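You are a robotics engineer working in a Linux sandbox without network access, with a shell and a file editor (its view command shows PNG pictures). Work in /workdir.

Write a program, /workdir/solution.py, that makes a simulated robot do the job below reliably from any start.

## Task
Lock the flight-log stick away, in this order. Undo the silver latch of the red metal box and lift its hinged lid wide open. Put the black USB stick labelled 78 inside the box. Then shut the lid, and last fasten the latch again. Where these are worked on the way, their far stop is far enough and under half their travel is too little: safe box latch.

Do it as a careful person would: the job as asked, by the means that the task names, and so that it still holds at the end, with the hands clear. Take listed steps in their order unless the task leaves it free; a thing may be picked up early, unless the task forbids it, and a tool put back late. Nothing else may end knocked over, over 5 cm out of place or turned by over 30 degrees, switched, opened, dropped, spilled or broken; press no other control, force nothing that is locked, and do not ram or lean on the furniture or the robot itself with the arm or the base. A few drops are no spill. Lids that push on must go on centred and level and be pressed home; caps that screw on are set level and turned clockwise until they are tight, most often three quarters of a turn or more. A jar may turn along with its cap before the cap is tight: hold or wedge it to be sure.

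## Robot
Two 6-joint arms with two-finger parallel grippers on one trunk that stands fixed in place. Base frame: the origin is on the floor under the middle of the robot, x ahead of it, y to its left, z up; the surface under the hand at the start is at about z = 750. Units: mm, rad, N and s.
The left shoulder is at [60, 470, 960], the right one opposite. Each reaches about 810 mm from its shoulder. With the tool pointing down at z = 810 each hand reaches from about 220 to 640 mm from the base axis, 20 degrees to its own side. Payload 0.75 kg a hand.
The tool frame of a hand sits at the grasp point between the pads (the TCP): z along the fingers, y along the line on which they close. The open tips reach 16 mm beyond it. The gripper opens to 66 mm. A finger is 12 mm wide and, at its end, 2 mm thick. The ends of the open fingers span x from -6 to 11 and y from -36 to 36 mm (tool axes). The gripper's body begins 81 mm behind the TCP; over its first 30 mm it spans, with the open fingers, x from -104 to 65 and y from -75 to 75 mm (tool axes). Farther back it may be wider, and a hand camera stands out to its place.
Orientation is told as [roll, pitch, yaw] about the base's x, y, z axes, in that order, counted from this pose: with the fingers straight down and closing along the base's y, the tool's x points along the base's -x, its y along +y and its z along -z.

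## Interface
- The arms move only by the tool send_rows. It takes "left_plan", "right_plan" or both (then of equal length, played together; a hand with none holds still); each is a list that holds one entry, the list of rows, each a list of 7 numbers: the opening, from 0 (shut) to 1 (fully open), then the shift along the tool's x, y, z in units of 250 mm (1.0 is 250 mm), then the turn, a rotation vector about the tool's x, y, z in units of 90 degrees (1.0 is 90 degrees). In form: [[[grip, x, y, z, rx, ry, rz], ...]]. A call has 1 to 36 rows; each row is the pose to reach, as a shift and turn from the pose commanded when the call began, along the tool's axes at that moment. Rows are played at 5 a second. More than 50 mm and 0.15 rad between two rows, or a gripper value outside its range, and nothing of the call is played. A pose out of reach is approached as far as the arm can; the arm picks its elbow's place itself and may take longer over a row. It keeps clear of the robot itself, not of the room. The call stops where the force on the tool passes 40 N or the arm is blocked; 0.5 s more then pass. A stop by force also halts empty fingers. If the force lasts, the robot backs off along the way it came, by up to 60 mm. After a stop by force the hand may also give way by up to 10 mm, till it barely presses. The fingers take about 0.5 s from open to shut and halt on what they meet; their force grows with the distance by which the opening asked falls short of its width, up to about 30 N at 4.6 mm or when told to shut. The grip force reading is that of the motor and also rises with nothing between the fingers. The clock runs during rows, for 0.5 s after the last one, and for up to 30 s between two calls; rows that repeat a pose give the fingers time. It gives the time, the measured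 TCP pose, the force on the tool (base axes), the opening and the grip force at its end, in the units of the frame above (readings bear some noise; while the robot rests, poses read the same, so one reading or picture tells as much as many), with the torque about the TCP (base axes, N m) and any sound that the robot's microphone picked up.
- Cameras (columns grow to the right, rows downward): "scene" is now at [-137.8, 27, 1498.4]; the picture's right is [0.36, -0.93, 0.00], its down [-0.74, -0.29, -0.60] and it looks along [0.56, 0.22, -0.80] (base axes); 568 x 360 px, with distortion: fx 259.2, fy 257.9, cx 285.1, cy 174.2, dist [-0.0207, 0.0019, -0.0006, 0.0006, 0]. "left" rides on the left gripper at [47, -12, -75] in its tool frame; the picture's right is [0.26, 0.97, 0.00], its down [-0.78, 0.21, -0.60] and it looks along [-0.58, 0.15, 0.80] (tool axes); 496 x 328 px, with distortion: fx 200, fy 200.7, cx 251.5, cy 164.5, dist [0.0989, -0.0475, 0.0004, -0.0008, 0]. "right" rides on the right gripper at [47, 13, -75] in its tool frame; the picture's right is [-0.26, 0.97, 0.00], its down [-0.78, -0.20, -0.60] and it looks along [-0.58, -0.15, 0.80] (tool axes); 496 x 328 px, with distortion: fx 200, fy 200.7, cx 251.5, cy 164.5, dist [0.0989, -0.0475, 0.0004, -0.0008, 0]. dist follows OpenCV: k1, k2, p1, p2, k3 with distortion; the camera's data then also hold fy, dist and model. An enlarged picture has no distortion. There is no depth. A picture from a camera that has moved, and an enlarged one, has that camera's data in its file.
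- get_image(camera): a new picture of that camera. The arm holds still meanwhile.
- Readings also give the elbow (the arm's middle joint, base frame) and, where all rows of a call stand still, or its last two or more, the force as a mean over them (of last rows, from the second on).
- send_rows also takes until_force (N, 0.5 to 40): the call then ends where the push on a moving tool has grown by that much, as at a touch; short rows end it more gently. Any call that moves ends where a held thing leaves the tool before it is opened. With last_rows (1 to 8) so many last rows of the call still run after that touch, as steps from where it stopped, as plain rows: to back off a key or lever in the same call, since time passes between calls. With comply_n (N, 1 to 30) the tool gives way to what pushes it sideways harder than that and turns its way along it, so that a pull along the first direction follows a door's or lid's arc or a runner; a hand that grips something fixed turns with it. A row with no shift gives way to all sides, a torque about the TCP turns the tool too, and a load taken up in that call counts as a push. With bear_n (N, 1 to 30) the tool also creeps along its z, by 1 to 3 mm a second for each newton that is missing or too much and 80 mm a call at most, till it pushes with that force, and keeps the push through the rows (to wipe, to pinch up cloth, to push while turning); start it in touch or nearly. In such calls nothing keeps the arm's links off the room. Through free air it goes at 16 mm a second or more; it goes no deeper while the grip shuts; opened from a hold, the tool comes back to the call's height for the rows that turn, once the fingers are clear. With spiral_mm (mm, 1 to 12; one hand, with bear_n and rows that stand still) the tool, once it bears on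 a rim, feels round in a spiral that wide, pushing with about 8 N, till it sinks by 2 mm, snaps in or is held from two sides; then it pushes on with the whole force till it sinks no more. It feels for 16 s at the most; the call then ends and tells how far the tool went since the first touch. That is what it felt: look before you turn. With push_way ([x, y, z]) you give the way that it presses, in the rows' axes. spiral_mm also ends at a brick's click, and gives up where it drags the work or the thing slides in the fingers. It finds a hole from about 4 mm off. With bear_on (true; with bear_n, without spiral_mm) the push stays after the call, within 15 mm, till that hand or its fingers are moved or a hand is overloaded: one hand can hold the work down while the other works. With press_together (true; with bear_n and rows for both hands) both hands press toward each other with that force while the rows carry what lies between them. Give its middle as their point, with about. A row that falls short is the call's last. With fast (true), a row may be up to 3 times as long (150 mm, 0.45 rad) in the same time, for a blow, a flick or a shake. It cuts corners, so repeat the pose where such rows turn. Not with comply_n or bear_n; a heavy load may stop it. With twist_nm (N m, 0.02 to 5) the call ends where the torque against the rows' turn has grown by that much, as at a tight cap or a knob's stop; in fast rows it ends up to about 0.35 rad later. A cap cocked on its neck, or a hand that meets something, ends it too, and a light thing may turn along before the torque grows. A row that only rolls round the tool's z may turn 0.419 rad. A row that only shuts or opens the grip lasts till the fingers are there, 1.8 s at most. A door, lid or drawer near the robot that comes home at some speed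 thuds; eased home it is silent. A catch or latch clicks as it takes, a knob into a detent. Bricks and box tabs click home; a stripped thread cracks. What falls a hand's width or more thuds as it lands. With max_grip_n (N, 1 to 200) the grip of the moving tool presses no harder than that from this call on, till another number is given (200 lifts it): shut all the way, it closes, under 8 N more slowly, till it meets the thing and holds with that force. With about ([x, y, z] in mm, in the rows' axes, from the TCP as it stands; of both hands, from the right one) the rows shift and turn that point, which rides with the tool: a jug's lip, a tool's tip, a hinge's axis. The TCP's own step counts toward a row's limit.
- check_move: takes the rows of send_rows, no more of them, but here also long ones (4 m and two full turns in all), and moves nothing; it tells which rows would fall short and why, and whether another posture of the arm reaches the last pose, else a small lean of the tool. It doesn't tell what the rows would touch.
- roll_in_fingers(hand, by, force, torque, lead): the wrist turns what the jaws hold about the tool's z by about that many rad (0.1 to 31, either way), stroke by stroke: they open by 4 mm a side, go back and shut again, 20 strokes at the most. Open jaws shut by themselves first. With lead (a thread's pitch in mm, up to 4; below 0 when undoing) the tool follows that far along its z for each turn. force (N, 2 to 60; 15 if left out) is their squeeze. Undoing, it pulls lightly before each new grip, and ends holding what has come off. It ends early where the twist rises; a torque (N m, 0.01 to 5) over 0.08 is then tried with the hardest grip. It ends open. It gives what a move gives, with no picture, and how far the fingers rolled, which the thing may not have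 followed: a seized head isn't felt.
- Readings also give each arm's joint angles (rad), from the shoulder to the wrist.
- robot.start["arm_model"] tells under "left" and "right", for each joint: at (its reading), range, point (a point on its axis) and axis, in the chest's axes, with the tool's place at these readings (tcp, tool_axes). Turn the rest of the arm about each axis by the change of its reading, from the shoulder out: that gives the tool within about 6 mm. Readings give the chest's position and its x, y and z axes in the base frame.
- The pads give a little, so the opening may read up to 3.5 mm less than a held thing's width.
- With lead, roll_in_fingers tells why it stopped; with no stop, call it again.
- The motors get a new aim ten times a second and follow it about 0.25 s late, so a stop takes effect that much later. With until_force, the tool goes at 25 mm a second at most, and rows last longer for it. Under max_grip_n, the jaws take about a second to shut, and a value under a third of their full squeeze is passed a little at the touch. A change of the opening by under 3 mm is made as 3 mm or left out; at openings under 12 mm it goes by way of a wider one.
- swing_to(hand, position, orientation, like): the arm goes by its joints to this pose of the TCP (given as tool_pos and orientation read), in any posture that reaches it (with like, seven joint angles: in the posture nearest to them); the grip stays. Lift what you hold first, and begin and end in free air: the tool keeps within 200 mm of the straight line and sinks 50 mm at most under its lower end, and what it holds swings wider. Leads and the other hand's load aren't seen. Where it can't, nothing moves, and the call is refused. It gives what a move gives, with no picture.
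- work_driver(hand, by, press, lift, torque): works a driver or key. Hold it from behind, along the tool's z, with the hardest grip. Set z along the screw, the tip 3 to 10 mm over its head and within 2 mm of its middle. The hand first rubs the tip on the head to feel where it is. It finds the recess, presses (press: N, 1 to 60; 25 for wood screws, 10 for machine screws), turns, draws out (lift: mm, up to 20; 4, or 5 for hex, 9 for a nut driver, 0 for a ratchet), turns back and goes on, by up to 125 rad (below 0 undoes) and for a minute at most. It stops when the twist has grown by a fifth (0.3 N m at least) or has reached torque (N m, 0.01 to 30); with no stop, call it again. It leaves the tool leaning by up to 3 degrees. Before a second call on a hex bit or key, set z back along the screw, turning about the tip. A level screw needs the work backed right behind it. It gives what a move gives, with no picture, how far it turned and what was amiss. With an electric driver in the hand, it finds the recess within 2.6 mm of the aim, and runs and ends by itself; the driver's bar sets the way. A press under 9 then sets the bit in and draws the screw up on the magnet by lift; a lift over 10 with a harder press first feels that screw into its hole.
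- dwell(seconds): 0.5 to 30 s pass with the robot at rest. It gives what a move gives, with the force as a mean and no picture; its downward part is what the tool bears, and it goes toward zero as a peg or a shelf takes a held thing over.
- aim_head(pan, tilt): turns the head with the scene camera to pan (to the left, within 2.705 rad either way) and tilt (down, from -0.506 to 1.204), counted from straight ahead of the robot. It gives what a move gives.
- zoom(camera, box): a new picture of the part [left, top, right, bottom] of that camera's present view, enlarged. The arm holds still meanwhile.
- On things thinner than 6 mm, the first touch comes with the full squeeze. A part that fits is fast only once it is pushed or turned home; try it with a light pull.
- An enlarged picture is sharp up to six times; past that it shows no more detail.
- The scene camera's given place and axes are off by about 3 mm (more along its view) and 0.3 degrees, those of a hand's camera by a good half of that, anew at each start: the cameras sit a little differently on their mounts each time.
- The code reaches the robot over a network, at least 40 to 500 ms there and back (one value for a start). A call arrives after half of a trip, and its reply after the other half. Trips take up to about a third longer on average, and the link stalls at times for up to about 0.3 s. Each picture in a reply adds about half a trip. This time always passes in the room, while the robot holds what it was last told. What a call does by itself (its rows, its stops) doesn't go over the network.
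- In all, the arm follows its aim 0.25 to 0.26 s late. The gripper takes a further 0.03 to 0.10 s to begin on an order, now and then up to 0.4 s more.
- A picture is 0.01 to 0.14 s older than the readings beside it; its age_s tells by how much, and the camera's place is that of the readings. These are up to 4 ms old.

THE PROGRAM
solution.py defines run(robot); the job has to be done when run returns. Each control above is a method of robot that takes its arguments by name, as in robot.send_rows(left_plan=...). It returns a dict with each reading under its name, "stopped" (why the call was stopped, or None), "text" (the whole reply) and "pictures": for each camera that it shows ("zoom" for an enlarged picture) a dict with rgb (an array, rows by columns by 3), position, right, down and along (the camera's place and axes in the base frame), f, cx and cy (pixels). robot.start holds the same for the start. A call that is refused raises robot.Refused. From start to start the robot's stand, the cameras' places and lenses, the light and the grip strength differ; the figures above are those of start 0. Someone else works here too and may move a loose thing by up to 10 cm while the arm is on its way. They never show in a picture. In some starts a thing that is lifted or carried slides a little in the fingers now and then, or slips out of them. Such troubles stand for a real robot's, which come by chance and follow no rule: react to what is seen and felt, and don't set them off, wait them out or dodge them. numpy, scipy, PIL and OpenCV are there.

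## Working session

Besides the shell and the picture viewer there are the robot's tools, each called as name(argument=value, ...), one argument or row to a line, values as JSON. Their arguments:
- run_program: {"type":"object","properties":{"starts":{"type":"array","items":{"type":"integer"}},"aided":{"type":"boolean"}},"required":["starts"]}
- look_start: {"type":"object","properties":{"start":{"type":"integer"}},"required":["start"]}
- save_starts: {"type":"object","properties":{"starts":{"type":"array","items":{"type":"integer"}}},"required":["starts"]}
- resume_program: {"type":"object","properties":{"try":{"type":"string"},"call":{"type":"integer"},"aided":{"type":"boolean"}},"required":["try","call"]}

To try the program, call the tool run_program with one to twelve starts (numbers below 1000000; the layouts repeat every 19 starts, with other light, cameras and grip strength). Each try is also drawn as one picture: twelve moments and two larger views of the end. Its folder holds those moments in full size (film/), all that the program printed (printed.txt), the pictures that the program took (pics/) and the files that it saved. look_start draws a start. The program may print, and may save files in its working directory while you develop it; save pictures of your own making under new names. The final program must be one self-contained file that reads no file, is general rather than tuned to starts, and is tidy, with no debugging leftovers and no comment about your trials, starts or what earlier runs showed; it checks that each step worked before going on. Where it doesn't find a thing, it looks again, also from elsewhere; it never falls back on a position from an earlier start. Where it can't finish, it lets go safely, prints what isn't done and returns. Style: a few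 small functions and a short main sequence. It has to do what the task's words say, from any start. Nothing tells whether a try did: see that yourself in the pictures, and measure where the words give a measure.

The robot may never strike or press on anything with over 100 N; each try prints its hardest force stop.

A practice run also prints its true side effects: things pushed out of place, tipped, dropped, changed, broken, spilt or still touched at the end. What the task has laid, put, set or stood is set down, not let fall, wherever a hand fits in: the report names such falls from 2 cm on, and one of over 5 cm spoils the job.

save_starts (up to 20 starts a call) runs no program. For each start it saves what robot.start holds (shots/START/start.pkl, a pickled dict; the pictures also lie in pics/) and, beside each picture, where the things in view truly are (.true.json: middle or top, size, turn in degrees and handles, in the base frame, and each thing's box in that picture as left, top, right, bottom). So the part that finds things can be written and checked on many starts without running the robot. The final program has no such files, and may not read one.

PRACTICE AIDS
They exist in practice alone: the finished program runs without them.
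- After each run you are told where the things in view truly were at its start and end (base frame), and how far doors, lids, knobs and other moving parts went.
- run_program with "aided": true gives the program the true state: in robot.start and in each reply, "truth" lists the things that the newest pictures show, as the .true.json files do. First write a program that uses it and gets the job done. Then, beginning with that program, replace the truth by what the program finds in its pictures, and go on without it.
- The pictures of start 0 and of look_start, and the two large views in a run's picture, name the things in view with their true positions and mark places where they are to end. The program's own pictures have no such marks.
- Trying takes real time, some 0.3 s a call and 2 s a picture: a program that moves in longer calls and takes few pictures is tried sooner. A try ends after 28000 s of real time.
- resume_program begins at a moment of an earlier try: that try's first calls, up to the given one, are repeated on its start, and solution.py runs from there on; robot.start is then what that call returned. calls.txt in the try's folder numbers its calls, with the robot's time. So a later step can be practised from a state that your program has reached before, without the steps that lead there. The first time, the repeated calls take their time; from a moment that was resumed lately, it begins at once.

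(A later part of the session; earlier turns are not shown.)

```bash
cd /workdir; cat dev/main.py
```

```text
"""Lock the flight-log stick away: unlatch and open the red box, put the stick in, shut and latch the box.

Poses are 4 x 4 matrices in the base frame; lengths are in mm and angles in degrees.
"""
import itertools

import cv2
import numpy as np
from numpy.linalg import inv, norm
from scipy.ndimage import map_coordinates
from scipy.optimize import least_squares
from scipy.spatial.transform import Rotation

TABLE = 750.0

# The box in its own frame: origin in the middle of the rim, x towards the hinge, z up.
BODY = np.array([[-85, -140, -100], [85, 140, 0]])
LID = np.array([[-87, -142, 0], [87, 142, 3]])
HINGE, LID_OPEN, HANDLE = (88, 0, 0), 100, (-79, 12, 33)
LATCH, LATCH_OPEN = (-98, -90, 5), -90

# The stick's frame lies in the middle of its label, x towards the plug, z up.
STICK_THICKNESS, STICK_MIDDLE = 9, -8
LABEL_CORNERS = np.array([[-10, -7, 0], [10, -7, 0], [10, 7, 0], [-10, 7, 0]])

JOINT_LAG = np.array([0.003, 0.014, 0, 0.008, 0, 0.004, 0])  # rad by which friction holds each joint back
SHOULDER = {'left': np.array([60, 470, 960]), 'right': np.array([60, -470, 960])}


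class Failed(Exception):
    """A step of the job could not be done."""


# ---------------------------------------------------------------- poses

def shift(x=0, y=0, z=0):
    pose = np.eye(4)
    pose[:3, 3] = x, y, z
    return pose


def turn(x=0, y=0, z=0, about=(0, 0, 0)):
    pose = np.eye(4)
    pose[:3, :3] = Rotation.from_rotvec(np.radians([x, y, z])).as_matrix()
    return shift(*about) @ pose @ shift(*np.negative(about))


def apply(pose, points):
    return np.asarray(points, float) @ pose[:3, :3].T + pose[:3, 3]


def place(pose):
    return pose[:3, 3]


def angles(pose):
    return np.degrees(Rotation.from_matrix(pose[:3, :3]).as_rotvec())


def bearing(pose):
    return np.degrees(np.arctan2(pose[1, 0], pose[0, 0]))


def gap(a, b):
    """Shift and turn that lead from pose a to pose b."""
    return np.r_[place(b) - place(a), angles(b @ inv(a))]


def nudge(pose, by):
    """The shift and turn `by`, taken about the origin of `pose`, as a motion of the base frame."""
    return shift(*by[:3]) @ turn(*by[3:], about=place(pose))


DOWN = turn(y=180)
REST = {'left': shift(250, 420, 1120) @ DOWN, 'right': shift(280, -450, 1120) @ DOWN}


# ---------------------------------------------------------------- seeing

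class Picture:
    def __init__(self, reply, motion=np.eye(4)):
        data, = reply['pictures'].values()
        self.rgb, self.focal = data['rgb'], data['f']
        self.lens = (np.array([[data['f'], 0, data['cx']], [0, data.get('fy', data['f']), data['cy']], [0, 0, 1.]]),
                     np.array(data.get('dist', np.zeros(5)), float))
        axes = Rotation.from_matrix(np.c_[data['right'], data['down'], data['along']])
        self.pose = motion @ shift(*data['position']) @ turn(*np.degrees(axes.as_rotvec()))

    def rays(self, pixels):
        """Unit directions in the camera's axes."""
        flat = cv2.undistortPoints(np.reshape(pixels, (-1, 1, 2)).astype(float), *self.lens)[:, 0]
        rays = np.c_[flat, np.ones(len(flat))]
        return rays / norm(rays, axis=1, keepdims=True)

    def pixels(self, points):
        points = apply(inv(self.pose), np.reshape(points, (-1, 3)))
        pixels = cv2.projectPoints(points, np.zeros(3), np.zeros(3), *self.lens)[0][:, 0]
        pixels[norm(points[:, :2], axis=1) > 1.5 * points[:, 2]] = -9
        return pixels

    def colours(self, points):
        pixels = self.pixels(points).astype(np.float32).reshape(*points.shape[:2], 2)
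        return cv2.remap(self.rgb, pixels, None, cv2.INTER_LINEAR).astype(np.float32)

    def plan(self, frame, width, height, scale):
        """Grey view from straight above of the xy plane of `frame`, with `scale` pixels to the mm."""
        x, y = np.meshgrid(*[(np.arange(size * scale) + 0.5) / scale - size / 2 for size in (width, height)])
        return self.colours(apply(frame, np.dstack([x, -y, 0 * x]))).mean(2)


def on_level(camera, rays, height):
    """Where rays of a camera meet the level plane at that height."""
    rays = rays @ camera[:3, :3].T
    return place(camera) + rays * (height - camera[2, 3]) / rays[:, 2:]


def enlarged(robot, camera, overview, point, times):
    size = np.array(overview.rgb.shape[1::-1])
    half = size / times / 2
    middle = np.clip(overview.pixels(point)[0], half, size - half)
    return robot.zoom(camera=camera, box=[int(v) for v in (*(middle - half), *(middle + half))])


def red_outline(picture):
    """Rays to the edge of the large red patches, found to a fraction of a pixel."""
    rgb = picture.rgb.astype(np.float32)
    r, g, b = cv2.split(np.log(cv2.GaussianBlur(rgb, (0, 0), 1) + 4))
    red = cv2.morphologyEx(np.uint8(r - g - 0.7 * (g - b) > 0.27), cv2.MORPH_OPEN, np.ones((3, 3)))
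    red = cv2.morphologyEx(red, cv2.MORPH_CLOSE, np.ones((9, 9)))
    patches = cv2.findContours(red, cv2.RETR_EXTERNAL, cv2.CHAIN_APPROX_NONE)[0]
    least = max(400, 0.15 * max(map(cv2.contourArea, patches), default=0))
    patches = [p[:, 0].astype(float) for p in patches if cv2.contourArea(p) >= least]
    if not patches:
        return None
    edge = np.vstack(patches)[::2]
    across = np.vstack([np.roll(p, -3, 0) - np.roll(p, 3, 0) for p in patches])[::2, ::-1] * (-1, 1)
    across /= norm(across, axis=1, keepdims=True) + 1e-9
    probes = edge[:, None] + np.linspace(-3.5, 3.5, 15)[:, None] * across[:, None]
    colour = np.dstack([map_coordinates(c, probes.T[::-1], order=1, cval=np.nan).T for c in cv2.split(rgb)])
    inner, outer = colour[:, :2].mean(1, keepdims=True), colour[:, -2:].mean(1, keepdims=True)
    share = ((colour - outer) * (inner - outer)).sum(2) / (((inner - outer) ** 2).sum(2) + 1e-9)
    edge += across * (share.clip(-0.2, 1.2).mean(1, keepdims=True) - 0.5) * 7.5
    edge = edge[outer[:, 0, 0] > 0.5 * inner[:, 0, 0]]  # where the dark robot hides the box there is no true edge
    return picture.rays(edge) if len(edge) > 40 else None


CORNERS = np.array(list(itertools.product((0, 1), repeat=3)))
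EDGES = np.array([(i, j) for i, j in itertools.combinations(range(8), 2) if abs(CORNERS[i] - CORNERS[j]).sum() == 1])


def outside(rays, pose, block):
    """The angle in rad by which each ray passes outside a block."""
    corners = apply(pose, block[CORNERS, [0, 1, 2]])
    sides = np.cross(corners[EDGES[:, 0]], corners[EDGES[:, 1]])
    sides = np.vstack([sides, -sides]) / np.tile(norm(sides, axis=1), 2)[:, None]
    sides = sides[(sides @ corners.T).max(1) < 1e-6]
    return (rays @ sides.T).max(1, initial=-1)


def fit_outline(picture, model, spread):
    """Find the changes for which model(changes) = (camera, box, lid angle) explains the red outline.

    Returns them with the share of the outline that they explain.
    """
    rays, changes = red_outline(picture), np.zeros(len(spread))
    if rays is None:
        return changes, 0

    def miss(changes):
        camera, box, lid = model(changes)
        body = inv(camera) @ box
        return picture.focal * np.minimum(outside(rays, body, BODY), outside(rays, body @ turn(y=lid, about=HINGE), LID))

    def cost(changes, pixels):
        misses = miss(changes)
        weight = np.where(misses > 0, 2, -1)
        return np.r_[weight * np.sqrt(np.log1p((misses / weight / pixels) ** 2)), 2 * changes / spread]

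    for pixels in (20, 8, 3, 1):
        changes = least_squares(cost, changes, x_scale=spread, max_nfev=15, args=(pixels,)).x
    return changes, np.mean(1 / (1 + miss(changes) ** 2))


def find_box(robot):
    """The box's pose and the angle of its lid, from the scene camera."""
    for pan in (0.1, 0.5, -0.4):
        robot.aim_head(pan=pan, tilt=0.9)
        overview = Picture(robot.get_image(camera='scene'))
        rays = red_outline(overview)
        if rays is None:
            continue
        outline = on_level(overview.pose, rays, TABLE + 100)
        front = np.percentile(outline[:, 0], 5)
        guess = shift(front + 135, np.median(outline[outline[:, 0] < front + 250, 1]), TABLE + 100)
        picture = Picture(enlarged(robot, 'scene', overview, apply(guess, (0, 0, 30)), 2.2))
        fits = []
        for lid in (0, LID_OPEN):
            def model(c):
                return picture.pose, guess @ shift(c[0], c[1]) @ turn(z=c[2]), lid
            changes, share = fit_outline(picture, model, np.array([50, 50, 20]))
            fits.append((share, *model(changes)[1:]))
        share, box, lid = max(fits, key=lambda fit: fit[0])
        if share > 0.35:
            return box, lid
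    raise Failed('the red box was not found')


def latch_angle(picture, box):
    """The turn of the latch at which its tongue looks most like bare metal."""
    tongue = np.array([(x, y, 4) for x in range(15, 27) for y in range(-4, 5)])
    turns = np.arange(LATCH_OPEN - 10, 11, 2)
    colours = picture.colours(np.array([apply(box @ shift(*LATCH) @ turn(z=a), tongue) for a in turns])) + 4
    return turns[np.log(colours[..., 0] / colours[..., 1]).mean(1).argmin()]


def draw_label(scale):
    """The white 78 on 25 x 18 mm of black, with `scale` pixels to the mm."""
    ring = np.array([(np.cos(a), np.sin(a)) for a in np.linspace(0, 2 * np.pi, 40)])
    seven = np.array([(41, 36), (109, 36), (107, 48), (88, 72), (72, 102), (63, 128), (60, 145)])
    strokes = [np.int32(s.round()) for s in (seven, ring * (29.5, 27) + (173, 59), ring * (34, 30) + (173, 115))]
    label = cv2.polylines(np.zeros((180, 250), np.float32), strokes, False, 255, 17)
    return cv2.resize(label, None, fx=scale / 10, fy=scale / 10, interpolation=cv2.INTER_AREA)


def find_label(picture, near, reach):
    """Rays to the corners of the stick's label if it lies within reach of the pose `near`, else None."""
    plan = cv2.pyrDown(picture.plan(near, 2 * reach, 2 * reach, 2))
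    label = cv2.GaussianBlur(draw_label(1), (0, 0), 0.8)
    grain = np.float32(np.indices(plan.shape).sum(0) % 2 * 12)  # keeps faint patterns from matching
    matches = []
    for angle in range(0, 360, 10):
        turned = cv2.warpAffine(plan, cv2.getRotationMatrix2D((reach - 0.5, reach - 0.5), -angle, 1), plan.shape)
        _, score, _, (u, v) = cv2.minMaxLoc(cv2.matchTemplate(turned + grain, label, cv2.TM_CCOEFF_NORMED))
        matches.append((score, angle, u + 12.5 - reach, reach - v - 9))
    score, angle, x, y = max(matches)
    frame = near @ turn(z=angle) @ shift(x, y)
    try:
        likeness, warp = cv2.findTransformECC(
            cv2.GaussianBlur(draw_label(4), (0, 0), 1.5), picture.plan(frame, 35, 28, 4),
            np.float32([[1, 0, 20], [0, 1, 20]]), cv2.MOTION_AFFINE, (3, 60, 1e-5), None, 5)
    except cv2.error:
        return None
    if score < 0.7 or likeness < 0.8:
        return None
    corners = (LABEL_CORNERS[:, :2] * (4, -4) + (49.5, 35.5)) @ warp[:, :2].T + warp[:, 2] - (69.5, 55.5)
    return picture.rays(picture.pixels(apply(frame, np.c_[corners / (4, -4), np.zeros(4)])))


def stick_pose(camera, rays, height):
    corners = on_level(camera, rays, height)
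    along = corners[1] + corners[2] - corners[0] - corners[3]
    return shift(*corners.mean(0)) @ turn(z=np.degrees(np.arctan2(along[1], along[0])))


# ---------------------------------------------------------------- moving

class Hand:
    """One arm. `error` is the shift and turn from where its motors read to where the tool truly is."""

    def __init__(self, robot, side):
        self.robot, self.side, self.reply = robot, side, robot.start
        self.opening, self.error, self.joint_ways = 66, np.zeros(6), np.zeros(7)

    def read(self, name):
        return np.array(self.reply[f'{self.side}_{name}'])

    def pose(self):
        axes = Rotation.from_euler('xyz', self.read('orientation'))
        reading = shift(*self.read('tool_pos')) @ turn(*np.degrees(axes.as_rotvec())) @ DOWN
        return nudge(reading, self.error) @ reading

    def jacobian(self, joints):
        model, pose, points, axes = self.robot.start['arm_model'][self.side], np.eye(4), [], []
        for point, axis, change in zip(model['point'], np.array(model['axis']), joints - model['at']):
            points.append(apply(pose, point))
            axes.append(pose[:3, :3] @ axis)
            pose = pose @ turn(*np.degrees(axis * change), about=point)
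        return np.c_[np.cross(axes, apply(pose, model['tcp']) - points), np.degrees(axes)].T

    def play(self, path, **options):
        """Pass through the poses, leading each joint by its lag. False if the robot stopped on the way."""
        start = last = self.pose()
        joints, rows = self.read('joint angles'), []
        jacobian = self.jacobian(joints)
        lead = jacobian @ (JOINT_LAG * self.joint_ways)
        for pose in path:
            step = np.linalg.pinv(jacobian) @ gap(last, pose)
            joints, last, self.joint_ways = joints + step, pose, np.clip(self.joint_ways + step / 0.003, -1, 1)
            jacobian = self.jacobian(joints)
            change = gap(start, pose) + jacobian @ (JOINT_LAG * self.joint_ways) - lead
            tool_axes = (turn(*-self.error[3:]) @ start)[:3, :3]
            rows.append([self.opening / 66, *change[:3] @ tool_axes / 250, *change[3:] @ start[:3, :3] / 90])
        self.reply = self.robot.send_rows(**{f'{self.side}_plan': [np.array(rows).tolist()]}, **options)
        return not self.reply['stopped']

    def move(self, goal, within=None, step=25):
        """Go straight to a pose and, given a tolerance, settle there. False if something was in the way."""
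        for _ in range(4):
            start = self.pose()
            way = gap(start, goal)
            count = int(max(norm(way[:3]) / step, norm(way[3:]) / 5.5)) + 1
            if not self.play([nudge(start, way * k / count) @ start for k in range(1, min(count, 36) + 1)]):
                return False
            miss = norm(gap(self.pose(), goal)[:3])
            if count <= 36 and (within is None or miss < within or miss > 20):
                break
        return within is None or miss < within + 4

    def fingers(self, opening):
        """Open or shut the fingers and return the width that they come to."""
        self.opening = opening
        self.play([self.pose()] * 3, max_grip_n=22)
        return self.width()

    def width(self):
        return float(self.read('gripper_width'))

    def picture(self, point=None):
        """What the hand's camera sees, enlarged about a point if one is given."""
        motion = nudge(shift(*self.read('tool_pos')), self.error)
        picture = Picture(self.robot.get_image(camera=self.side), motion)
        return picture if point is None else Picture(enlarged(self.robot, self.side, picture, point, 2), motion)

    def rest(self):
        if self.pose()[2, 3] < TABLE + 170:
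            self.move(shift(z=TABLE + 190 - self.pose()[2, 3]) @ self.pose())
        if norm(gap(self.pose(), REST[self.side])) > 25:
            self.move(REST[self.side])


# ---------------------------------------------------------------- the box

def face_box(hand):
    """Bring the hand over the latch and true it up by the box's outline. Returns the box, lid and latch angles."""
    hand.opening = 66
    for _ in range(4):
        box, lid = find_box(hand.robot)
        for height in (150, 70):
            hand.move(box @ shift(*LATCH) @ shift(z=height) @ DOWN, within=3)
            picture, tool = hand.picture(), hand.pose()
            changes, share = fit_outline(picture, lambda c: (nudge(tool, c) @ picture.pose, box, lid),
                                         np.repeat([10, 6], 3))
            if share < 0.35 or norm(changes[:3]) > height / 6:
                break
            hand.error += changes
        else:
            return box, lid, latch_angle(hand.picture(apply(box, LATCH)), box)
    raise Failed('the hand could not make out the box')


def set_latch(hand, goal):
    for tries_left in range(3, -1, -1):
        box, lid, angle = face_box(hand)
        if abs(angle - goal) <= 12:
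            return
        if not tries_left:
            raise Failed('the latch could not be turned')
        knob = box @ shift(*LATCH) @ turn(z=angle) @ shift(z=25) @ DOWN
        hand.opening = 26
        if hand.move(shift(z=22) @ knob, within=1.5) and hand.move(knob, within=1.5, step=10):
            if 1.5 < hand.fingers(0) < 9:
                sweep = goal - angle + 6 * np.sign(goal - angle)
                hand.move(turn(z=sweep, about=place(hand.pose())) @ hand.pose())
            hand.fingers(20)
        hand.move(shift(z=60) @ hand.pose())


def handle_grasp(box, lid):
    """The tool on the lid's handle, leaning towards its shoulder and away from the lid's edge."""
    bar = apply(turn(y=lid, about=HINGE), HANDLE)
    return box @ shift(*bar) @ turn(y=lid / 10) @ turn(x=-25) @ turn(z=-90) @ DOWN @ shift(z=-4)


def set_lid(hand, goal):
    box, lid, _ = face_box(hand)
    for _ in range(4):
        grasp = handle_grasp(box, lid)
        hand.opening = 26
        hand.move(shift(z=grasp[2, 3] + 55 - hand.pose()[2, 3]) @ hand.pose())
        if hand.move(shift(z=45) @ grasp, within=2) and hand.move(grasp, within=2, step=12):
            holding = 1.5 < hand.fingers(0) < 9
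            play = shift(*gap(grasp, hand.pose())[:3])
            for part in np.array_split(np.linspace(lid, goal, 33)[1:], 4):
                holding = holding and hand.play([play @ handle_grasp(box, a) for a in part]) and hand.width() > 1.5
            hand.fingers(20)
        hand.move(shift(z=55) @ hand.pose())
        hand.move(shift(*apply(box, LATCH)[:2], max(hand.pose()[2, 3], box[2, 3] + 150)) @ DOWN)
        hand.rest()
        if find_box(hand.robot)[1] == goal:
            return
        box, lid, _ = face_box(hand)
    raise Failed('the lid could not be moved')


# ---------------------------------------------------------------- the stick

def true_up(hand, stick, sightings):
    """Correct the hand's error so that all its sightings of the label agree with the stick's pose."""
    label = apply(stick, LABEL_CORNERS)

    def cost(error):
        terms = [(error - hand.error) / np.repeat([12, 4], 3)]
        for age, (tool, camera, rays) in enumerate(reversed(sightings)):
            miss = (on_level(nudge(tool, error) @ camera, rays, stick[2, 3]) - label)[:, :2]
            terms += [miss.mean(0) / (0.5 + 0.5 * age), (miss - miss.mean(0)).ravel() / (0.3 + 0.2 * age)]
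        return np.concatenate(terms)

    hand.error = least_squares(cost, hand.error).x


def grasp_at(side, stick, heading):
    """The tool with its fingertips astride the stick, on the surface under it, and pointing along `heading`."""
    lean, along = (37, -17) if side == 'right' else (0, 0)
    end = np.sign(np.cos(np.radians(heading - bearing(stick))))
    tips = apply(stick, (STICK_MIDDLE + along * end, 0, -STICK_THICKNESS + 6 * np.sin(np.radians(lean))))
    roll, tip = (3, 0) if side == 'right' else (0, -11)
    return shift(*tips) @ turn(x=tip) @ turn(z=heading) @ turn(x=-roll) @ turn(y=-lean) @ turn(z=180) @ DOWN @ shift(z=-16)


def pick(hand, stick):
    """Close in on the stick, look by look, and grip it. False if it has moved or was missed."""
    if hand.side == 'right':
        axis = (bearing(stick) + 20) % 180 - 20
        grasp = grasp_at('right', stick, np.clip(55, axis - 27, axis + 27))
        way = [shift(*back) @ grasp for back in ((-220, -60, 120), (-100, -12, 90), (-50, -20, 50))]
    else:
        grasp = grasp_at('left', stick, (bearing(stick) - 50) % 180 + 50)
        way = [grasp @ shift(z=-back) for back in (170, 140, 70)]
    way.append(grasp @ shift(z=-32))
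    hand.opening, sightings = 44, []
    hand.move(way[0])
    for pose in way[1:]:
        if not hand.move(pose, within=3):
            break
        picture, reading = hand.picture(place(stick)), shift(*hand.read('tool_pos'))
        rays = find_label(picture, stick, 60)
        if rays is None or norm(gap(stick, stick_pose(picture.pose, rays, stick[2, 3]))[:3]) > norm(gap(pose, grasp)[:3]) / 4:
            break
        sightings.append((reading, inv(nudge(reading, hand.error)) @ picture.pose, rays))
        true_up(hand, stick, sightings)
    else:
        hand.move(grasp @ shift(z=-16), within=2, step=10)
        hand.move(shift(z=-2) @ grasp, step=6)
        if 14 < hand.fingers(0) < 30:
            hand.move(shift(z=8) @ grasp @ shift(z=-20), within=5, step=10)
            return True
        hand.fingers(44)
    for pose in reversed(way[:len(sightings) + 1]):
        hand.move(pose)
    return False


def set_down(hand, way, pose):
    """Carry the stick through the poses of `way` and let go of it at `pose`."""
    for goal in [*way, shift(z=15) @ pose]:
        if not hand.move(goal, within=4, step=20) or hand.width() < 12:
            break
    else:
        hand.move(shift(z=-2) @ pose, step=5)
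    hand.fingers(36)
    hand.move(shift(z=8) @ hand.pose() @ shift(z=-30), step=15)


def find_stick(left, right, last):
    """The stick's pose: looked for where it was last, then all over the table, by one camera after the other."""
    spots = [shift(x, y, TABLE + 2 + STICK_THICKNESS) for x in (560, 300) for y in (-100, 280, -480)]
    for hand, stand in ((None, None), (right, (300, -200, 930)), (left, (230, 100, 1000))):
        left.rest()
        right.rest()
        if hand:
            hand.opening = 66
            hand.move(shift(*stand) @ DOWN)
        overview = None if hand else Picture(left.robot.get_image(camera='scene'))
        for spot in spots if last is None else [last, *spots]:
            if hand:
                picture = hand.picture(place(spot))
            else:
                picture = Picture(enlarged(left.robot, 'scene', overview, place(spot), 4.5))
            rays = find_label(picture, spot, 260)
            if rays is not None:
                return stick_pose(picture.pose, rays, spot[2, 3])
    raise Failed('the stick was not found')


def stow_stick(left, right):
    """The right hand fetches the stick and lays it beside the box; the left, which reaches the floor, puts it in."""
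    stick = None
    for _ in range(10):
        stick = find_stick(left, right, stick)
        box, _ = find_box(left.robot)
        if (abs(apply(inv(box), place(stick))[:2]) < BODY[1, :2]).all():
            return
        if norm(place(stick)[:2] - SHOULDER['left'][:2]) < 655:
            right.rest()
            if pick(left, stick):
                stick = box @ shift(-6, 0, -97 + STICK_THICKNESS) @ turn(z=90)
                floor = box @ shift(-6, 0, -97) @ turn(z=-90) @ DOWN @ shift(z=-16)
                set_down(left, [left.pose() @ shift(z=-105), shift(z=130) @ floor], floor)
        else:
            left.rest()
            if pick(right, stick):
                stick = box @ shift(-80, -285, -100 + STICK_THICKNESS) @ turn(z=140)
                beside = grasp_at('right', stick, 140)
                set_down(right, [shift(-70, -35, 0) @ right.pose(), shift(55, -55, 25) @ beside], beside)
    raise Failed('the stick could not be put into the box')


def run(robot):
    left, right = Hand(robot, 'left'), Hand(robot, 'right')
    right.rest()
    set_latch(left, LATCH_OPEN)
    set_lid(left, LID_OPEN)
    stow_stick(left, right)
    set_lid(left, 0)
    set_latch(left, 0)
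    left.rest()
```

```bash
cd /workdir; cat dev/dbg.py; cat dev/ov.py; cat dev/t2.py; ls; ls dev
```

```text
# ======== development logging (not part of the solution)
import pickle as _pk, builtins as _b, time as _t
np.set_printoptions(suppress=True,linewidth=220,precision=1)
_lf=open('log.txt','w'); _S={'n':0,'log':[],'truth':{},'t':0}
def _p(*a): _b.print('%3d'%_S['n'],*a,file=_lf,flush=True)
class _Logged:
    def __init__(s,robot): s._r=robot; s.start=robot.start; s.Refused=robot.Refused; _S['log'].append(('start',{},robot.start))
    def __getattr__(s,n):
        f=getattr(s._r,n)
        def g(**kw):
            r=f(**kw); _S['n']+=1; _S['log'].append((n,kw,r))
            for t in r.get('truth',[]):
                if t['name'] in ('usb stick','battery safe box','safe box latch','safe box lid') and 'centre' in t:
                    v=round(t['now']) if 'now' in t else (t['centre'],t['yaw'],t['tilt'])
                    if _S['truth'].get(t['name'])!=v: _S['truth'][t['name']]=v; _p('      TRUE',t['name'],v)
            return r
        return g
def _wrap(name,show):
    f=globals()[name]
    def g(*a,**k):
        t=_t.process_time(); r=f(*a,**k); _p('   ',name,*show(r,*a,**k),'(%.1fs)'%(_t.process_time()-t)); return r
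    globals()[name]=g
def _P(T): return None if T is None else np.r_[place(T),bearing(T)]
_play=Hand.play
def _play2(s,path,**k):
    r=_play(s,path,**k); P=s.pose(); e=gap(path[-1],P)
    extra=[l for l in s.reply['text'].split('\n') if l.startswith('heard')]
    _p(s.side[0],s.reply['t'],'n%d'%len(path),place(P).round(),'e',e[:3],'%.1f'%norm(e[3:]),'F',s.read('wrist_force').round().astype(int),'w',s.width(),(s.reply['stopped'] or '')[:110],*extra); return r
Hand.play=_play2
_wrap('find_box',lambda r,*a:(_P(r[0]),'lid %.1f'%r[1]))
_fit=fit_outline
def fit_outline(p,m,s):
    r=_fit(p,m,s)
    _p('    fit',r[0],'%.2f'%r[1])
    return r
_wrap('latch_angle',lambda r,*a:(r,))
_wrap('find_label',lambda r,p,near,reach:(None if r is None else _P(stick_pose(p.pose,r,near[2,3])),))
_wrap('true_up',lambda r,h,*a:(h.error,))
_wrap('face_box',lambda r,h,*a:(h.error,))
_wrap('pick',lambda r,*a:(r,))
_run=run
def run(robot):
    robot=_Logged(robot)
    try: (globals().get('_main') or _run)(robot)
    finally: _pk.dump(_S['log'],open('log.pkl','wb'))
import sys,pickle; sys.path.insert(0,'dev')
from main import *
log=pickle.load(open(sys.argv[1]+'/log.pkl','rb')); ims=[]
for i in map(int,sys.argv[3:]):
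    p=Picture(log[i][2]); im=p.rgb[:,:,::-1].copy(); r=red_outline(p) if sys.argv[2][0]=='o' else None
    if r is not None:
        for u,v in cv2.projectPoints(r,np.zeros(3),np.zeros(3),*p.lens)[0][:,0]: cv2.circle(im,(int(u+.5),int(v+.5)),1,(0,255,0),-1)
    c=np.zeros((360,568,3),np.uint8); c[:im.shape[0],:im.shape[1]]=im[:360,:568]; cv2.putText(c,str(i),(2,14),0,.5,(0,255,255)); ims.append(c)
n=int(sys.argv[2][1:]); ims+= [ims[0]*0]*(-len(ims)%n)
cv2.imwrite('/tmp/m.png',np.vstack([np.hstack(ims[i:i+n]) for i in range(0,len(ims),n)]))
import sys,pickle; sys.path.insert(0,'dev')
from main import *
np.set_printoptions(suppress=True,linewidth=220,precision=1)
log=pickle.load(open('runs/009_start0/log.pkl','rb'))
class Fake:
    def __init__(s,a,b): s.a,s.b=a,b
    def aim_head(s,**k): pass
    def get_image(s,**k): return s.a
    def zoom(s,**k): return s.b
import main
f=main.fit_outline
def g(*a):
    r=f(*a); print('%.2f'%r[1],end=' '); return r
main.fit_outline=g
for i,(n,k,r) in enumerate(log):
    if n=='send_rows': tcp=shift(*r['left_tool_pos'])
    if n=='aim_head':
        box,lid=find_box(Fake(log[i+1][2],log[i+2][2])); print(i,place(box),bearing(box).round(1),lid)
    if n=='get_image' and k['camera']=='left' and abs(tcp[1,3]-80)<12 and log[i+1][0]!='zoom':
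        e=np.array([4,-3,0,-1.6,-.4,2.1]); p=Picture(r,nudge(tcp,e)); c,s=g(p,lambda c:(nudge(tcp,c)@p.pose,box,lid),np.repeat([10,6],3)); print('   hand',i,tcp[2,3],e+c)
dev
mont.py
pics
runs
shots
solution.py
start0
a1.py
a2.py
a3.py
a4.py
arm.py
base.py
c2.py
c3.py
c4.py
c5.py
c6.py
clear.py
dbg.py
e1.py
e2.py
e3.py
e4.py
e5.py
grid.py
kin.py
l1.py
lab.py
log.py
main.py
ov.py
t1.py
t2.py
top.py
u.py
vis.py
```

```bash
cd /workdir; ls runs runs/009_start0; cat runs/009_start0/log.txt | cut -c1-170 | head -150
```

```text
runs:
002_start0
003_start0
004_start0
004_start1
004_start2
005_start0
006_start0
006_start1
006_start2
006_start3
006_start4
006_start5
007_start6
007_start7
007_start8
008_start0
009_start0

runs/009_start0:
calls.txt
film
film.png
log.pkl
log.txt
pics
printed.txt
solution.py
  1       TRUE safe box latch 0
  1       TRUE safe box lid 0
  1       TRUE usb stick ([594.0, -155.0, 758.0], -4.0, 90)
  1       TRUE battery safe box ([359.0, 170.0, 802.0], -90.0, 0)
  1 r 0.8 n1 [ 300. -469. 1158.] e [0.  0.3 0.1] 0.0 F [-3  1 -5] w 66.0 
  2 r 2.1 n2 [ 281. -452. 1120.] e [ 0.6 -1.5  0.5] 0.3 F [10  0  9] w 66.0 
  5     fit [ 8.1 23.2 -0.3 -0.4] 0.80
  5     fit [ 8.4 24.4 -0.3 -0.1] 0.70
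  5     fit [ 8.1 24.4 -0.4  6.8] 0.72
  5     find_box [377.9 169.4 850.   -0.3] lid -0.4 (0.1s)
  6 l 6.3 n8 [ 279.   78. 1003.] e [-0.7 -1.6 -2.2] 0.8 F [-8 16 -5] w 66.0 
  7     fit [ 4.5 -1.9  3.2 -2.   0.2  1.8] 0.63
  8 l 8.1 n4 [281.  79. 924.] e [ 1.2 -0.9 -0.5] 0.5 F [ 2 -2  5] w 66.0 
  9     fit [-0.6 -1.8 -3.2  0.2 -0.8  0.2] 0.74
 11     latch_angle -2 (0.0s)
 11     face_box [ 3.9 -3.8  0.  -1.8 -0.7  2.1] (0.2s)
 12 l 10.5 n1 [281.  82. 902.] e [ 1.9  2.2 -0.3] 0.6 F [ 1 -4  6] w 26.0 
 13 l 11.3 n1 [280.  81. 902.] e [ 0.7  1.1 -0.3] 0.3 F [-8 16 -2] w 26.0 
 14 l 12.6 n3 [277.  80. 881.] e [-2.6 -0.2  0.6] 0.3 F [ 2 -3  6] w 26.0 
 15 l 13.5 n1 [278.  81. 878.] e [-1.3  0.8 -2.5] 0.5 F [-8 12  2] w 26.0 
 16 l 14.4 n1 [282.  79. 880.] e [ 2.5 -1.1 -0.3] 0.3 F [-5  7 -4] w 26.0 
 17 l 15.2 n1 [279.  80. 878.] e [-0.5  0.1 -1.8] 0.1 F [  9 -15  -5] w 26.0 
 18       TRUE safe box latch 2
 18 l 17.1 n3 [277.  80. 878.] e [-1.6  0.2  0.1] 0.2 F [  4 -11   0] w 3.8 
 19       TRUE safe box latch 90
 19       TRUE battery safe box ([359.0, 171.0, 802.0], -90.0, 0)
 19 l 21.9 n18 [277.  81. 879.] e [-0.1  0.8  0.6] 0.9 F [  5 -10  -1] w 4.8  heard: click
 20 l 23.4 n3 [277.  81. 879.] e [-0.1  0.1  0.1] 0.6 F [ 6 -9 -4] w 19.8 
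 21 l 24.7 n3 [277.  81. 939.] e [ 0.3 -0.4  0.3] 0.5 F [ -1   2 -10] w 19.8 
 24     fit [ 8.5  3.2 -0.5 -0.5] 0.64
 24     fit [ 8.7  4.5 -0.6 -0.2] 0.57
 24     fit [ 8.5  4.5 -0.6  4. ] 0.58
 24     find_box [377.6 170.3 850.   -0.5] lid -0.5 (0.1s)
 25 l 30.8 n18 [ 279.   83. 1005.] e [ 0.5  1.7 -0.4] 0.2 F [ 0 -1 -7] w 65.8 
 26     fit [ 0.1  2.7  3.  -0.4  0.7 -0.3] 0.63
 27 l 32.5 n4 [279.  77. 930.] e [ 0.1 -3.8  4.7] 0.5 F [ 2 -3  7] w 65.8 
 28 l 33.4 n1 [279.  81. 922.] e [-0.3  0.1 -2.7] 0.2 F [ 3 -7  4] w 65.8 
 29     fit [-0.2 -2.5 -3.5  0.4 -0.8  0.4] 0.74
 31     latch_angle -98 (0.0s)
 31     face_box [ 3.8 -3.6 -0.5 -1.8 -0.8  2.1] (0.2s)
 34     fit [ 8.8 -4.9 -0.4 -0.7] 0.58
 34     fit [ 8.8 -3.2 -0.4 -1. ] 0.52
 34     fit [ 8.8 -3.2 -0.3  4. ] 0.52
 34     find_box [377.6 170.4 850.   -0.4] lid -0.7 (0.1s)
 35 l 37.4 n4 [ 282.   83. 1003.] e [ 3.1  2.2 -1.5] 0.4 F [-1  0 -9] w 65.8 
 36 l 38.3 n1 [ 277.   81. 1006.] e [-2.1 -0.4  0.7] 0.2 F [ 1 -2 -6] w 65.8 
 37     fit [ 0.5  2.6  3.4 -0.4  0.8 -0.3] 0.63
 38 l 40.2 n4 [281.  78. 928.] e [ 2.1 -3.2  2.8] 0.3 F [ 3 -3  6] w 65.8 
 39 l 41.0 n1 [279.  81. 921.] e [-0.1 -0.3 -4.2] 0.3 F [  8 -16  -1] w 65.8 
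 40 l 41.9 n1 [278.  81. 925.] e [-0.7  0.4 -0.3] 0.3 F [  6 -11  -4] w 65.8 
 41     fit [-1.3 -2.1 -3.6  0.2 -1.1  0.2] 0.73
 43     latch_angle -98 (0.0s)
 43     face_box [ 3.  -3.1 -0.7 -2.  -1.1  2. ] (0.2s)
 44 l 43.7 n1 [277.  79. 940.] e [ 0.5 -0.1  0.5] 0.2 F [-1  0 -9] w 38.0 
 45 l 47.8 n17 [299. 184. 931.] e [ 0.4 -0.3  1. ] 1.4 F [ 11 -10  -2] w 26.0 
 46 l 49.3 n4 [299. 185. 886.] e [0.9 0.1 0.9] 0.2 F [ 2 -1  7] w 26.0 
 47       TRUE battery safe box ([361.0, 171.0, 802.0], -90.0, 0)
 47 l 51.6 n3 [295. 185. 883.] e [-3.9 -0.2 -2.7] 0.9 F [-2 -1  4] w 3.8 
 48       TRUE safe box lid 26
 48 l 53.9 n8 [327. 185. 952.] e [2.6 0.2 0.5] 0.4 F [-11   7  -7] w 3.5 
 49       TRUE safe box lid 51
 49 l 56.2 n8 [381. 185. 997.] e [ 1.2  0.6 -3.3] 0.4 F [-14   8  -9] w 3.2 
 50       TRUE safe box lid 76
 50       TRUE battery safe box ([360.0, 171.0, 802.0], -90.0, 0)
 50 l 58.5 n8 [ 452.  184. 1019.] e [ 1.   1.1 -2.8] 0.6 F [-20  10 -12] w 3.5 
 51       TRUE safe box lid 100
 51       TRUE battery safe box ([362.0, 171.0, 802.0], -91.0, 0)
 51 l 60.8 n8 [ 524.  182. 1009.] e [-0.6 -1.  -1.5] 0.5 F [-33  14 -15] w 3.8 
 52       TRUE battery safe box ([362.0, 170.0, 802.0], -91.0, 0)
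 52 l 62.8 n3 [ 525.  182. 1009.] e [ 0.5 -0.2 -0.4] 0.1 F [12 -5  4] w 19.8 
 53 l 64.1 n3 [ 524.  182. 1055.] e [-0.3  0.5 -8.3] 1.2 F [-8  4 -2] w 19.8 
 54       TRUE safe box lid 89
 54 l 68.2 n17 [ 274.   81. 1059.] e [-4.7  0.2  3.8] 1.0 F [ -9  18 -11] w 65.8 
 57     fit [  8.8 -33.1  -1.4  -8.8] 0.42
 57     fit [  8.3 -33.5  -1.1  38.7] 0.60
 57     fit [  8.3 -33.5  -1.1 -11.2] 0.60
 57     find_box [379.5 168.6 850.   -1.1] lid 88.8 (0.1s)
 60     fit [  8.9 -31.   -1.4  -9.1] 0.41
 60     fit [  8.5 -31.3  -1.1  39. ] 0.60
 60     fit [  8.5 -31.3  -1.1 -10.9] 0.60
 60     find_box [379.6 168.8 850.   -1.1] lid 89.0 (0.2s)
 61 l 73.4 n3 [ 281.   81. 1003.] e [ 1.1  0.6 -2.3] 0.6 F [  7 -14   6] w 65.8 
 62     fit [ 7.4 -3.5  7.1  0.7  2.8 -0.2] 0.46
 63 l 75.2 n4 [280.  78. 928.] e [ 0.4 -2.7  2.9] 0.3 F [ 2 -3  6] w 65.8 
 64 l 76.1 n1 [280.  80. 922.] e [-0.1 -0.3 -2.9] 0.2 F [  5 -10   3] w 65.8 
 65     fit [-2.2 -0.3 -1.4  0.1 -0.3  0.5] 0.66
 67     latch_angle -84 (0.0s)
 67     face_box [ 8.2 -6.9  5.  -1.2  1.4  2.4] (0.3s)
 68 l 79.0 n7 [ 278.   82. 1077.] e [0.9 2.2 0.5] 0.4 F [ -6  11 -10] w 25.8 
 69 l 83.3 n17 [ 501.  181. 1067.] e [2.1 0.9 0.7] 0.5 F [-21   8 -10] w 25.8 
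 70 l 84.2 n1 [ 500.  179. 1059.] e [ 1.3 -0.8 -7.3] 0.7 F [ 29 -12  10] w 25.8 
 71 l 85.1 n1 [ 497.  180. 1065.] e [-1.4 -0.6 -1. ] 0.5 F [-1  2 -9] w 25.8 
 72 l 86.5 n4 [ 499.  179. 1023.] e [ 0.4 -1.3  1.7] 0.2 F [ 26 -11   6] w 25.8 
 73 l 87.4 n1 [ 499.  179. 1022.] e [ 0.4 -1.1  0.5] 0.4 F [ 25 -12   6] w 25.8 
 74 l 89.8 n3 [ 499.  180. 1021.] e [ 0.   1.  -0.6] 0.4 F [14 -8  0] w 3.5 
 75       TRUE safe box lid 91
 75       TRUE battery safe box ([362.0, 171.0, 802.0], -91.0, 0)
 75 l 92.1 n8 [ 505.  180. 1020.] e [-2.   0.2  0.6] 0.4 F [-26  10  -7] w 3.5 
 76       TRUE safe box lid 95
 76 l 94.4 n8 [ 516.  180. 1018.] e [0.7 0.1 0.2] 0.2 F [-29  11  -7] w 3.5 
 77       TRUE safe box lid 98
 77 l 96.7 n8 [ 523.  180. 1015.] e [0.3 0.2 0.3] 0.2 F [-28  11  -6] w 3.2 
 78       TRUE safe box lid 100
 78 l 99.0 n8 [ 529.  180. 1013.] e [-1.1  0.2  0.5] 0.2 F [-32  12  -6] w 3.2 
 79 l 101.3 n3 [ 530.  180. 1013.] e [ 0.3 -0.2 -0.1] 0.1 F [12 -4  5] w 20.2 
 80 l 102.6 n3 [ 534.  181. 1066.] e [ 4.1  1.3 -1.5] 0.7 F [-5  1 -2] w 20.2 
 81 l 106.6 n17 [ 276.   80. 1072.] e [-3.7 -1.   5.4] 0.8 F [ -9  18 -10] w 66.0 
 84     fit [  8.9 -33.5  -1.4  -9.4] 0.43
 84     fit [  8.4 -34.   -1.2  34.6] 0.53
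 84     fit [  8.4 -33.5  -1.1  -0.1] 0.60
 84     find_box [379.6 169.  850.   -1.1] lid 99.9 (0.2s)
 85 l 109.4 n1 [ 276.   79. 1072.] e [-0.5 -0.6  0.4] 0.1 F [-8 15 -8] w 66.0 
 86 l 112.9 n14 [ 247.  422. 1122.] e [-3.   2.   2.3] 0.9 F [ 8 -3  8] w 66.0 
 87 r 113.8 n1 [ 278. -451. 1121.] e [-2.6  0.6  0.1] 0.5 F [-1  0  0] w 66.0 
 88 r 114.7 n1 [ 283. -450. 1117.] e [ 3.4 -0.4 -2.6] 0.7 F [-9 -1 -9] w 66.0 
 90     find_label [ 602.7 -152.6  761.    85.8] (0.7s)
 93     fit [ 9.2 29.1 -1.  -4.8] 0.32
 93     fit [ 8.2 28.  -0.4 53.7] 0.49
 93     fit [ 8.2 28.  -0.3  3.9] 0.48
 93     find_box [379.6 169.  850.   -0.4] lid 103.7 (0.2s)
 94 l 118.6 n1 [ 246.  423. 1122.] e [-0.7  1.1 -0.7] 0.2 F [ 8 -3  5] w 66.0 
 95 l 119.5 n1 [ 251.  420. 1117.] e [ 0.6 -0.5 -3. ] 1.0 F [-6  4 -7] w 66.0 
 96 r 124.9 n23 [ 483. -214. 1022.] e [-1.8  0.7 -2.7] 0.6 F [-13  -7  -2] w 43.5 
 97 r 126.3 n6 [ 491. -210. 1012.] e [ -3.9  -9.2 128.6] 4.3 F [-10  -3  -2] w 43.2 stopped in row 4 (right hand): the force on the tool passed its limit at 46 N (the rea
 98 r 127.8 n6 [ 499. -206. 1010.] e [  4.   -6.  126.3] 9.7 F [-7 -2 -2] w 43.0 stopped in row 5 (right hand): the force on the tool passed its limit at 55 N (the readin
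 98     pick False (0.0s)
 99 l 128.7 n1 [ 252.  419. 1118.] e [ 1.1 -0.6  0.7] 0.2 F [1 0 2] w 66.0 
100 l 130.1 n1 [ 247.  421. 1123.] e [-3.   0.7  3. ] 0.8 F [6 0 0] w 66.0 
101 r 131.4 n1 [ 498. -207. 1009.] e [-0.9 -0.6 -0.3] 0.4 F [-2  0 -1] w 43.2 
102 r 136.7 n23 [ 280. -450. 1132.] e [ 0.2 -0.2 11.5] 1.5 F [10  2  8] w 43.5 
104     find_label [ 602.7 -152.6  761.    86.1] (0.7s)
107     fit [ 8.8 28.9 -0.9 -4.4] 0.32
107     fit [ 7.7 27.6 -0.2 54.1] 0.47
107     fit [ 7.7 27.6 -0.2  4.3] 0.47
107     find_box [379.7 168.7 850.   -0.2] lid 104.1 (0.2s)
108 l 140.6 n1 [ 246.  421. 1124.] e [-0.8  0.   0.5] 0.1 F [ 4 -1  1] w 66.0 
109 l 141.5 n1 [ 251.  420. 1118.] e [ 1.4  0.1 -1.8] 0.7 F [-4  0 -1] w 66.0 
110 r 146.8 n23 [ 486. -216. 1028.] e [ 0.8 -0.6 -3.1] 0.7 F [-15  -8  -4] w 43.2 
111 r 148.3 n6 [ 499. -210. 1005.] e [  3.8  -9.8 121.8] 7.5 F [-12  -5   3] w 43.5 stopped in row 5 (right hand): the force on the tool passed its limit at 62 N (the rea
112 r 149.9 n5 [ 501. -210. 1002.] e [  6.   -9.3 118.2] 9.9 F [-10  -4  -4] w 43.5 stopped in row 5 (right hand): the force on the tool passed its limit at 42 N (the rea
112     pick False (0.0s)
113 l 150.7 n1 [ 252.  420. 1118.] e [ 0.7 -0.1 -0.3] 0.1 F [0 1 0] w 66.0 
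114 l 151.6 n1 [ 248.  420. 1123.] e [-2.5  0.4  2.9] 0.9 F [ 8 -1  8] w 66.0 
115 r 152.5 n1 [ 501. -210. 1002.] e [-0.2 -0.1  0.3] 0.3 F [-9 -2 -3] w 43.5 
116 r 157.8 n23 [ 280. -450. 1128.] e [0.5 0.1 8.5] 1.9 F [10  3  8] w 43.5 
118     find_label [ 602.7 -152.6  761.    86.1] (0.7s)
121     fit [ 9.  32.4 -0.9 -4.5] 0.31
121     fit [ 8.  31.1 -0.2 54.7] 0.46
121     fit [ 8.  31.1 -0.2  4.9] 0.45
121     find_box [379.7 169.1 850.   -0.2] lid 104.7 (0.2s)
```

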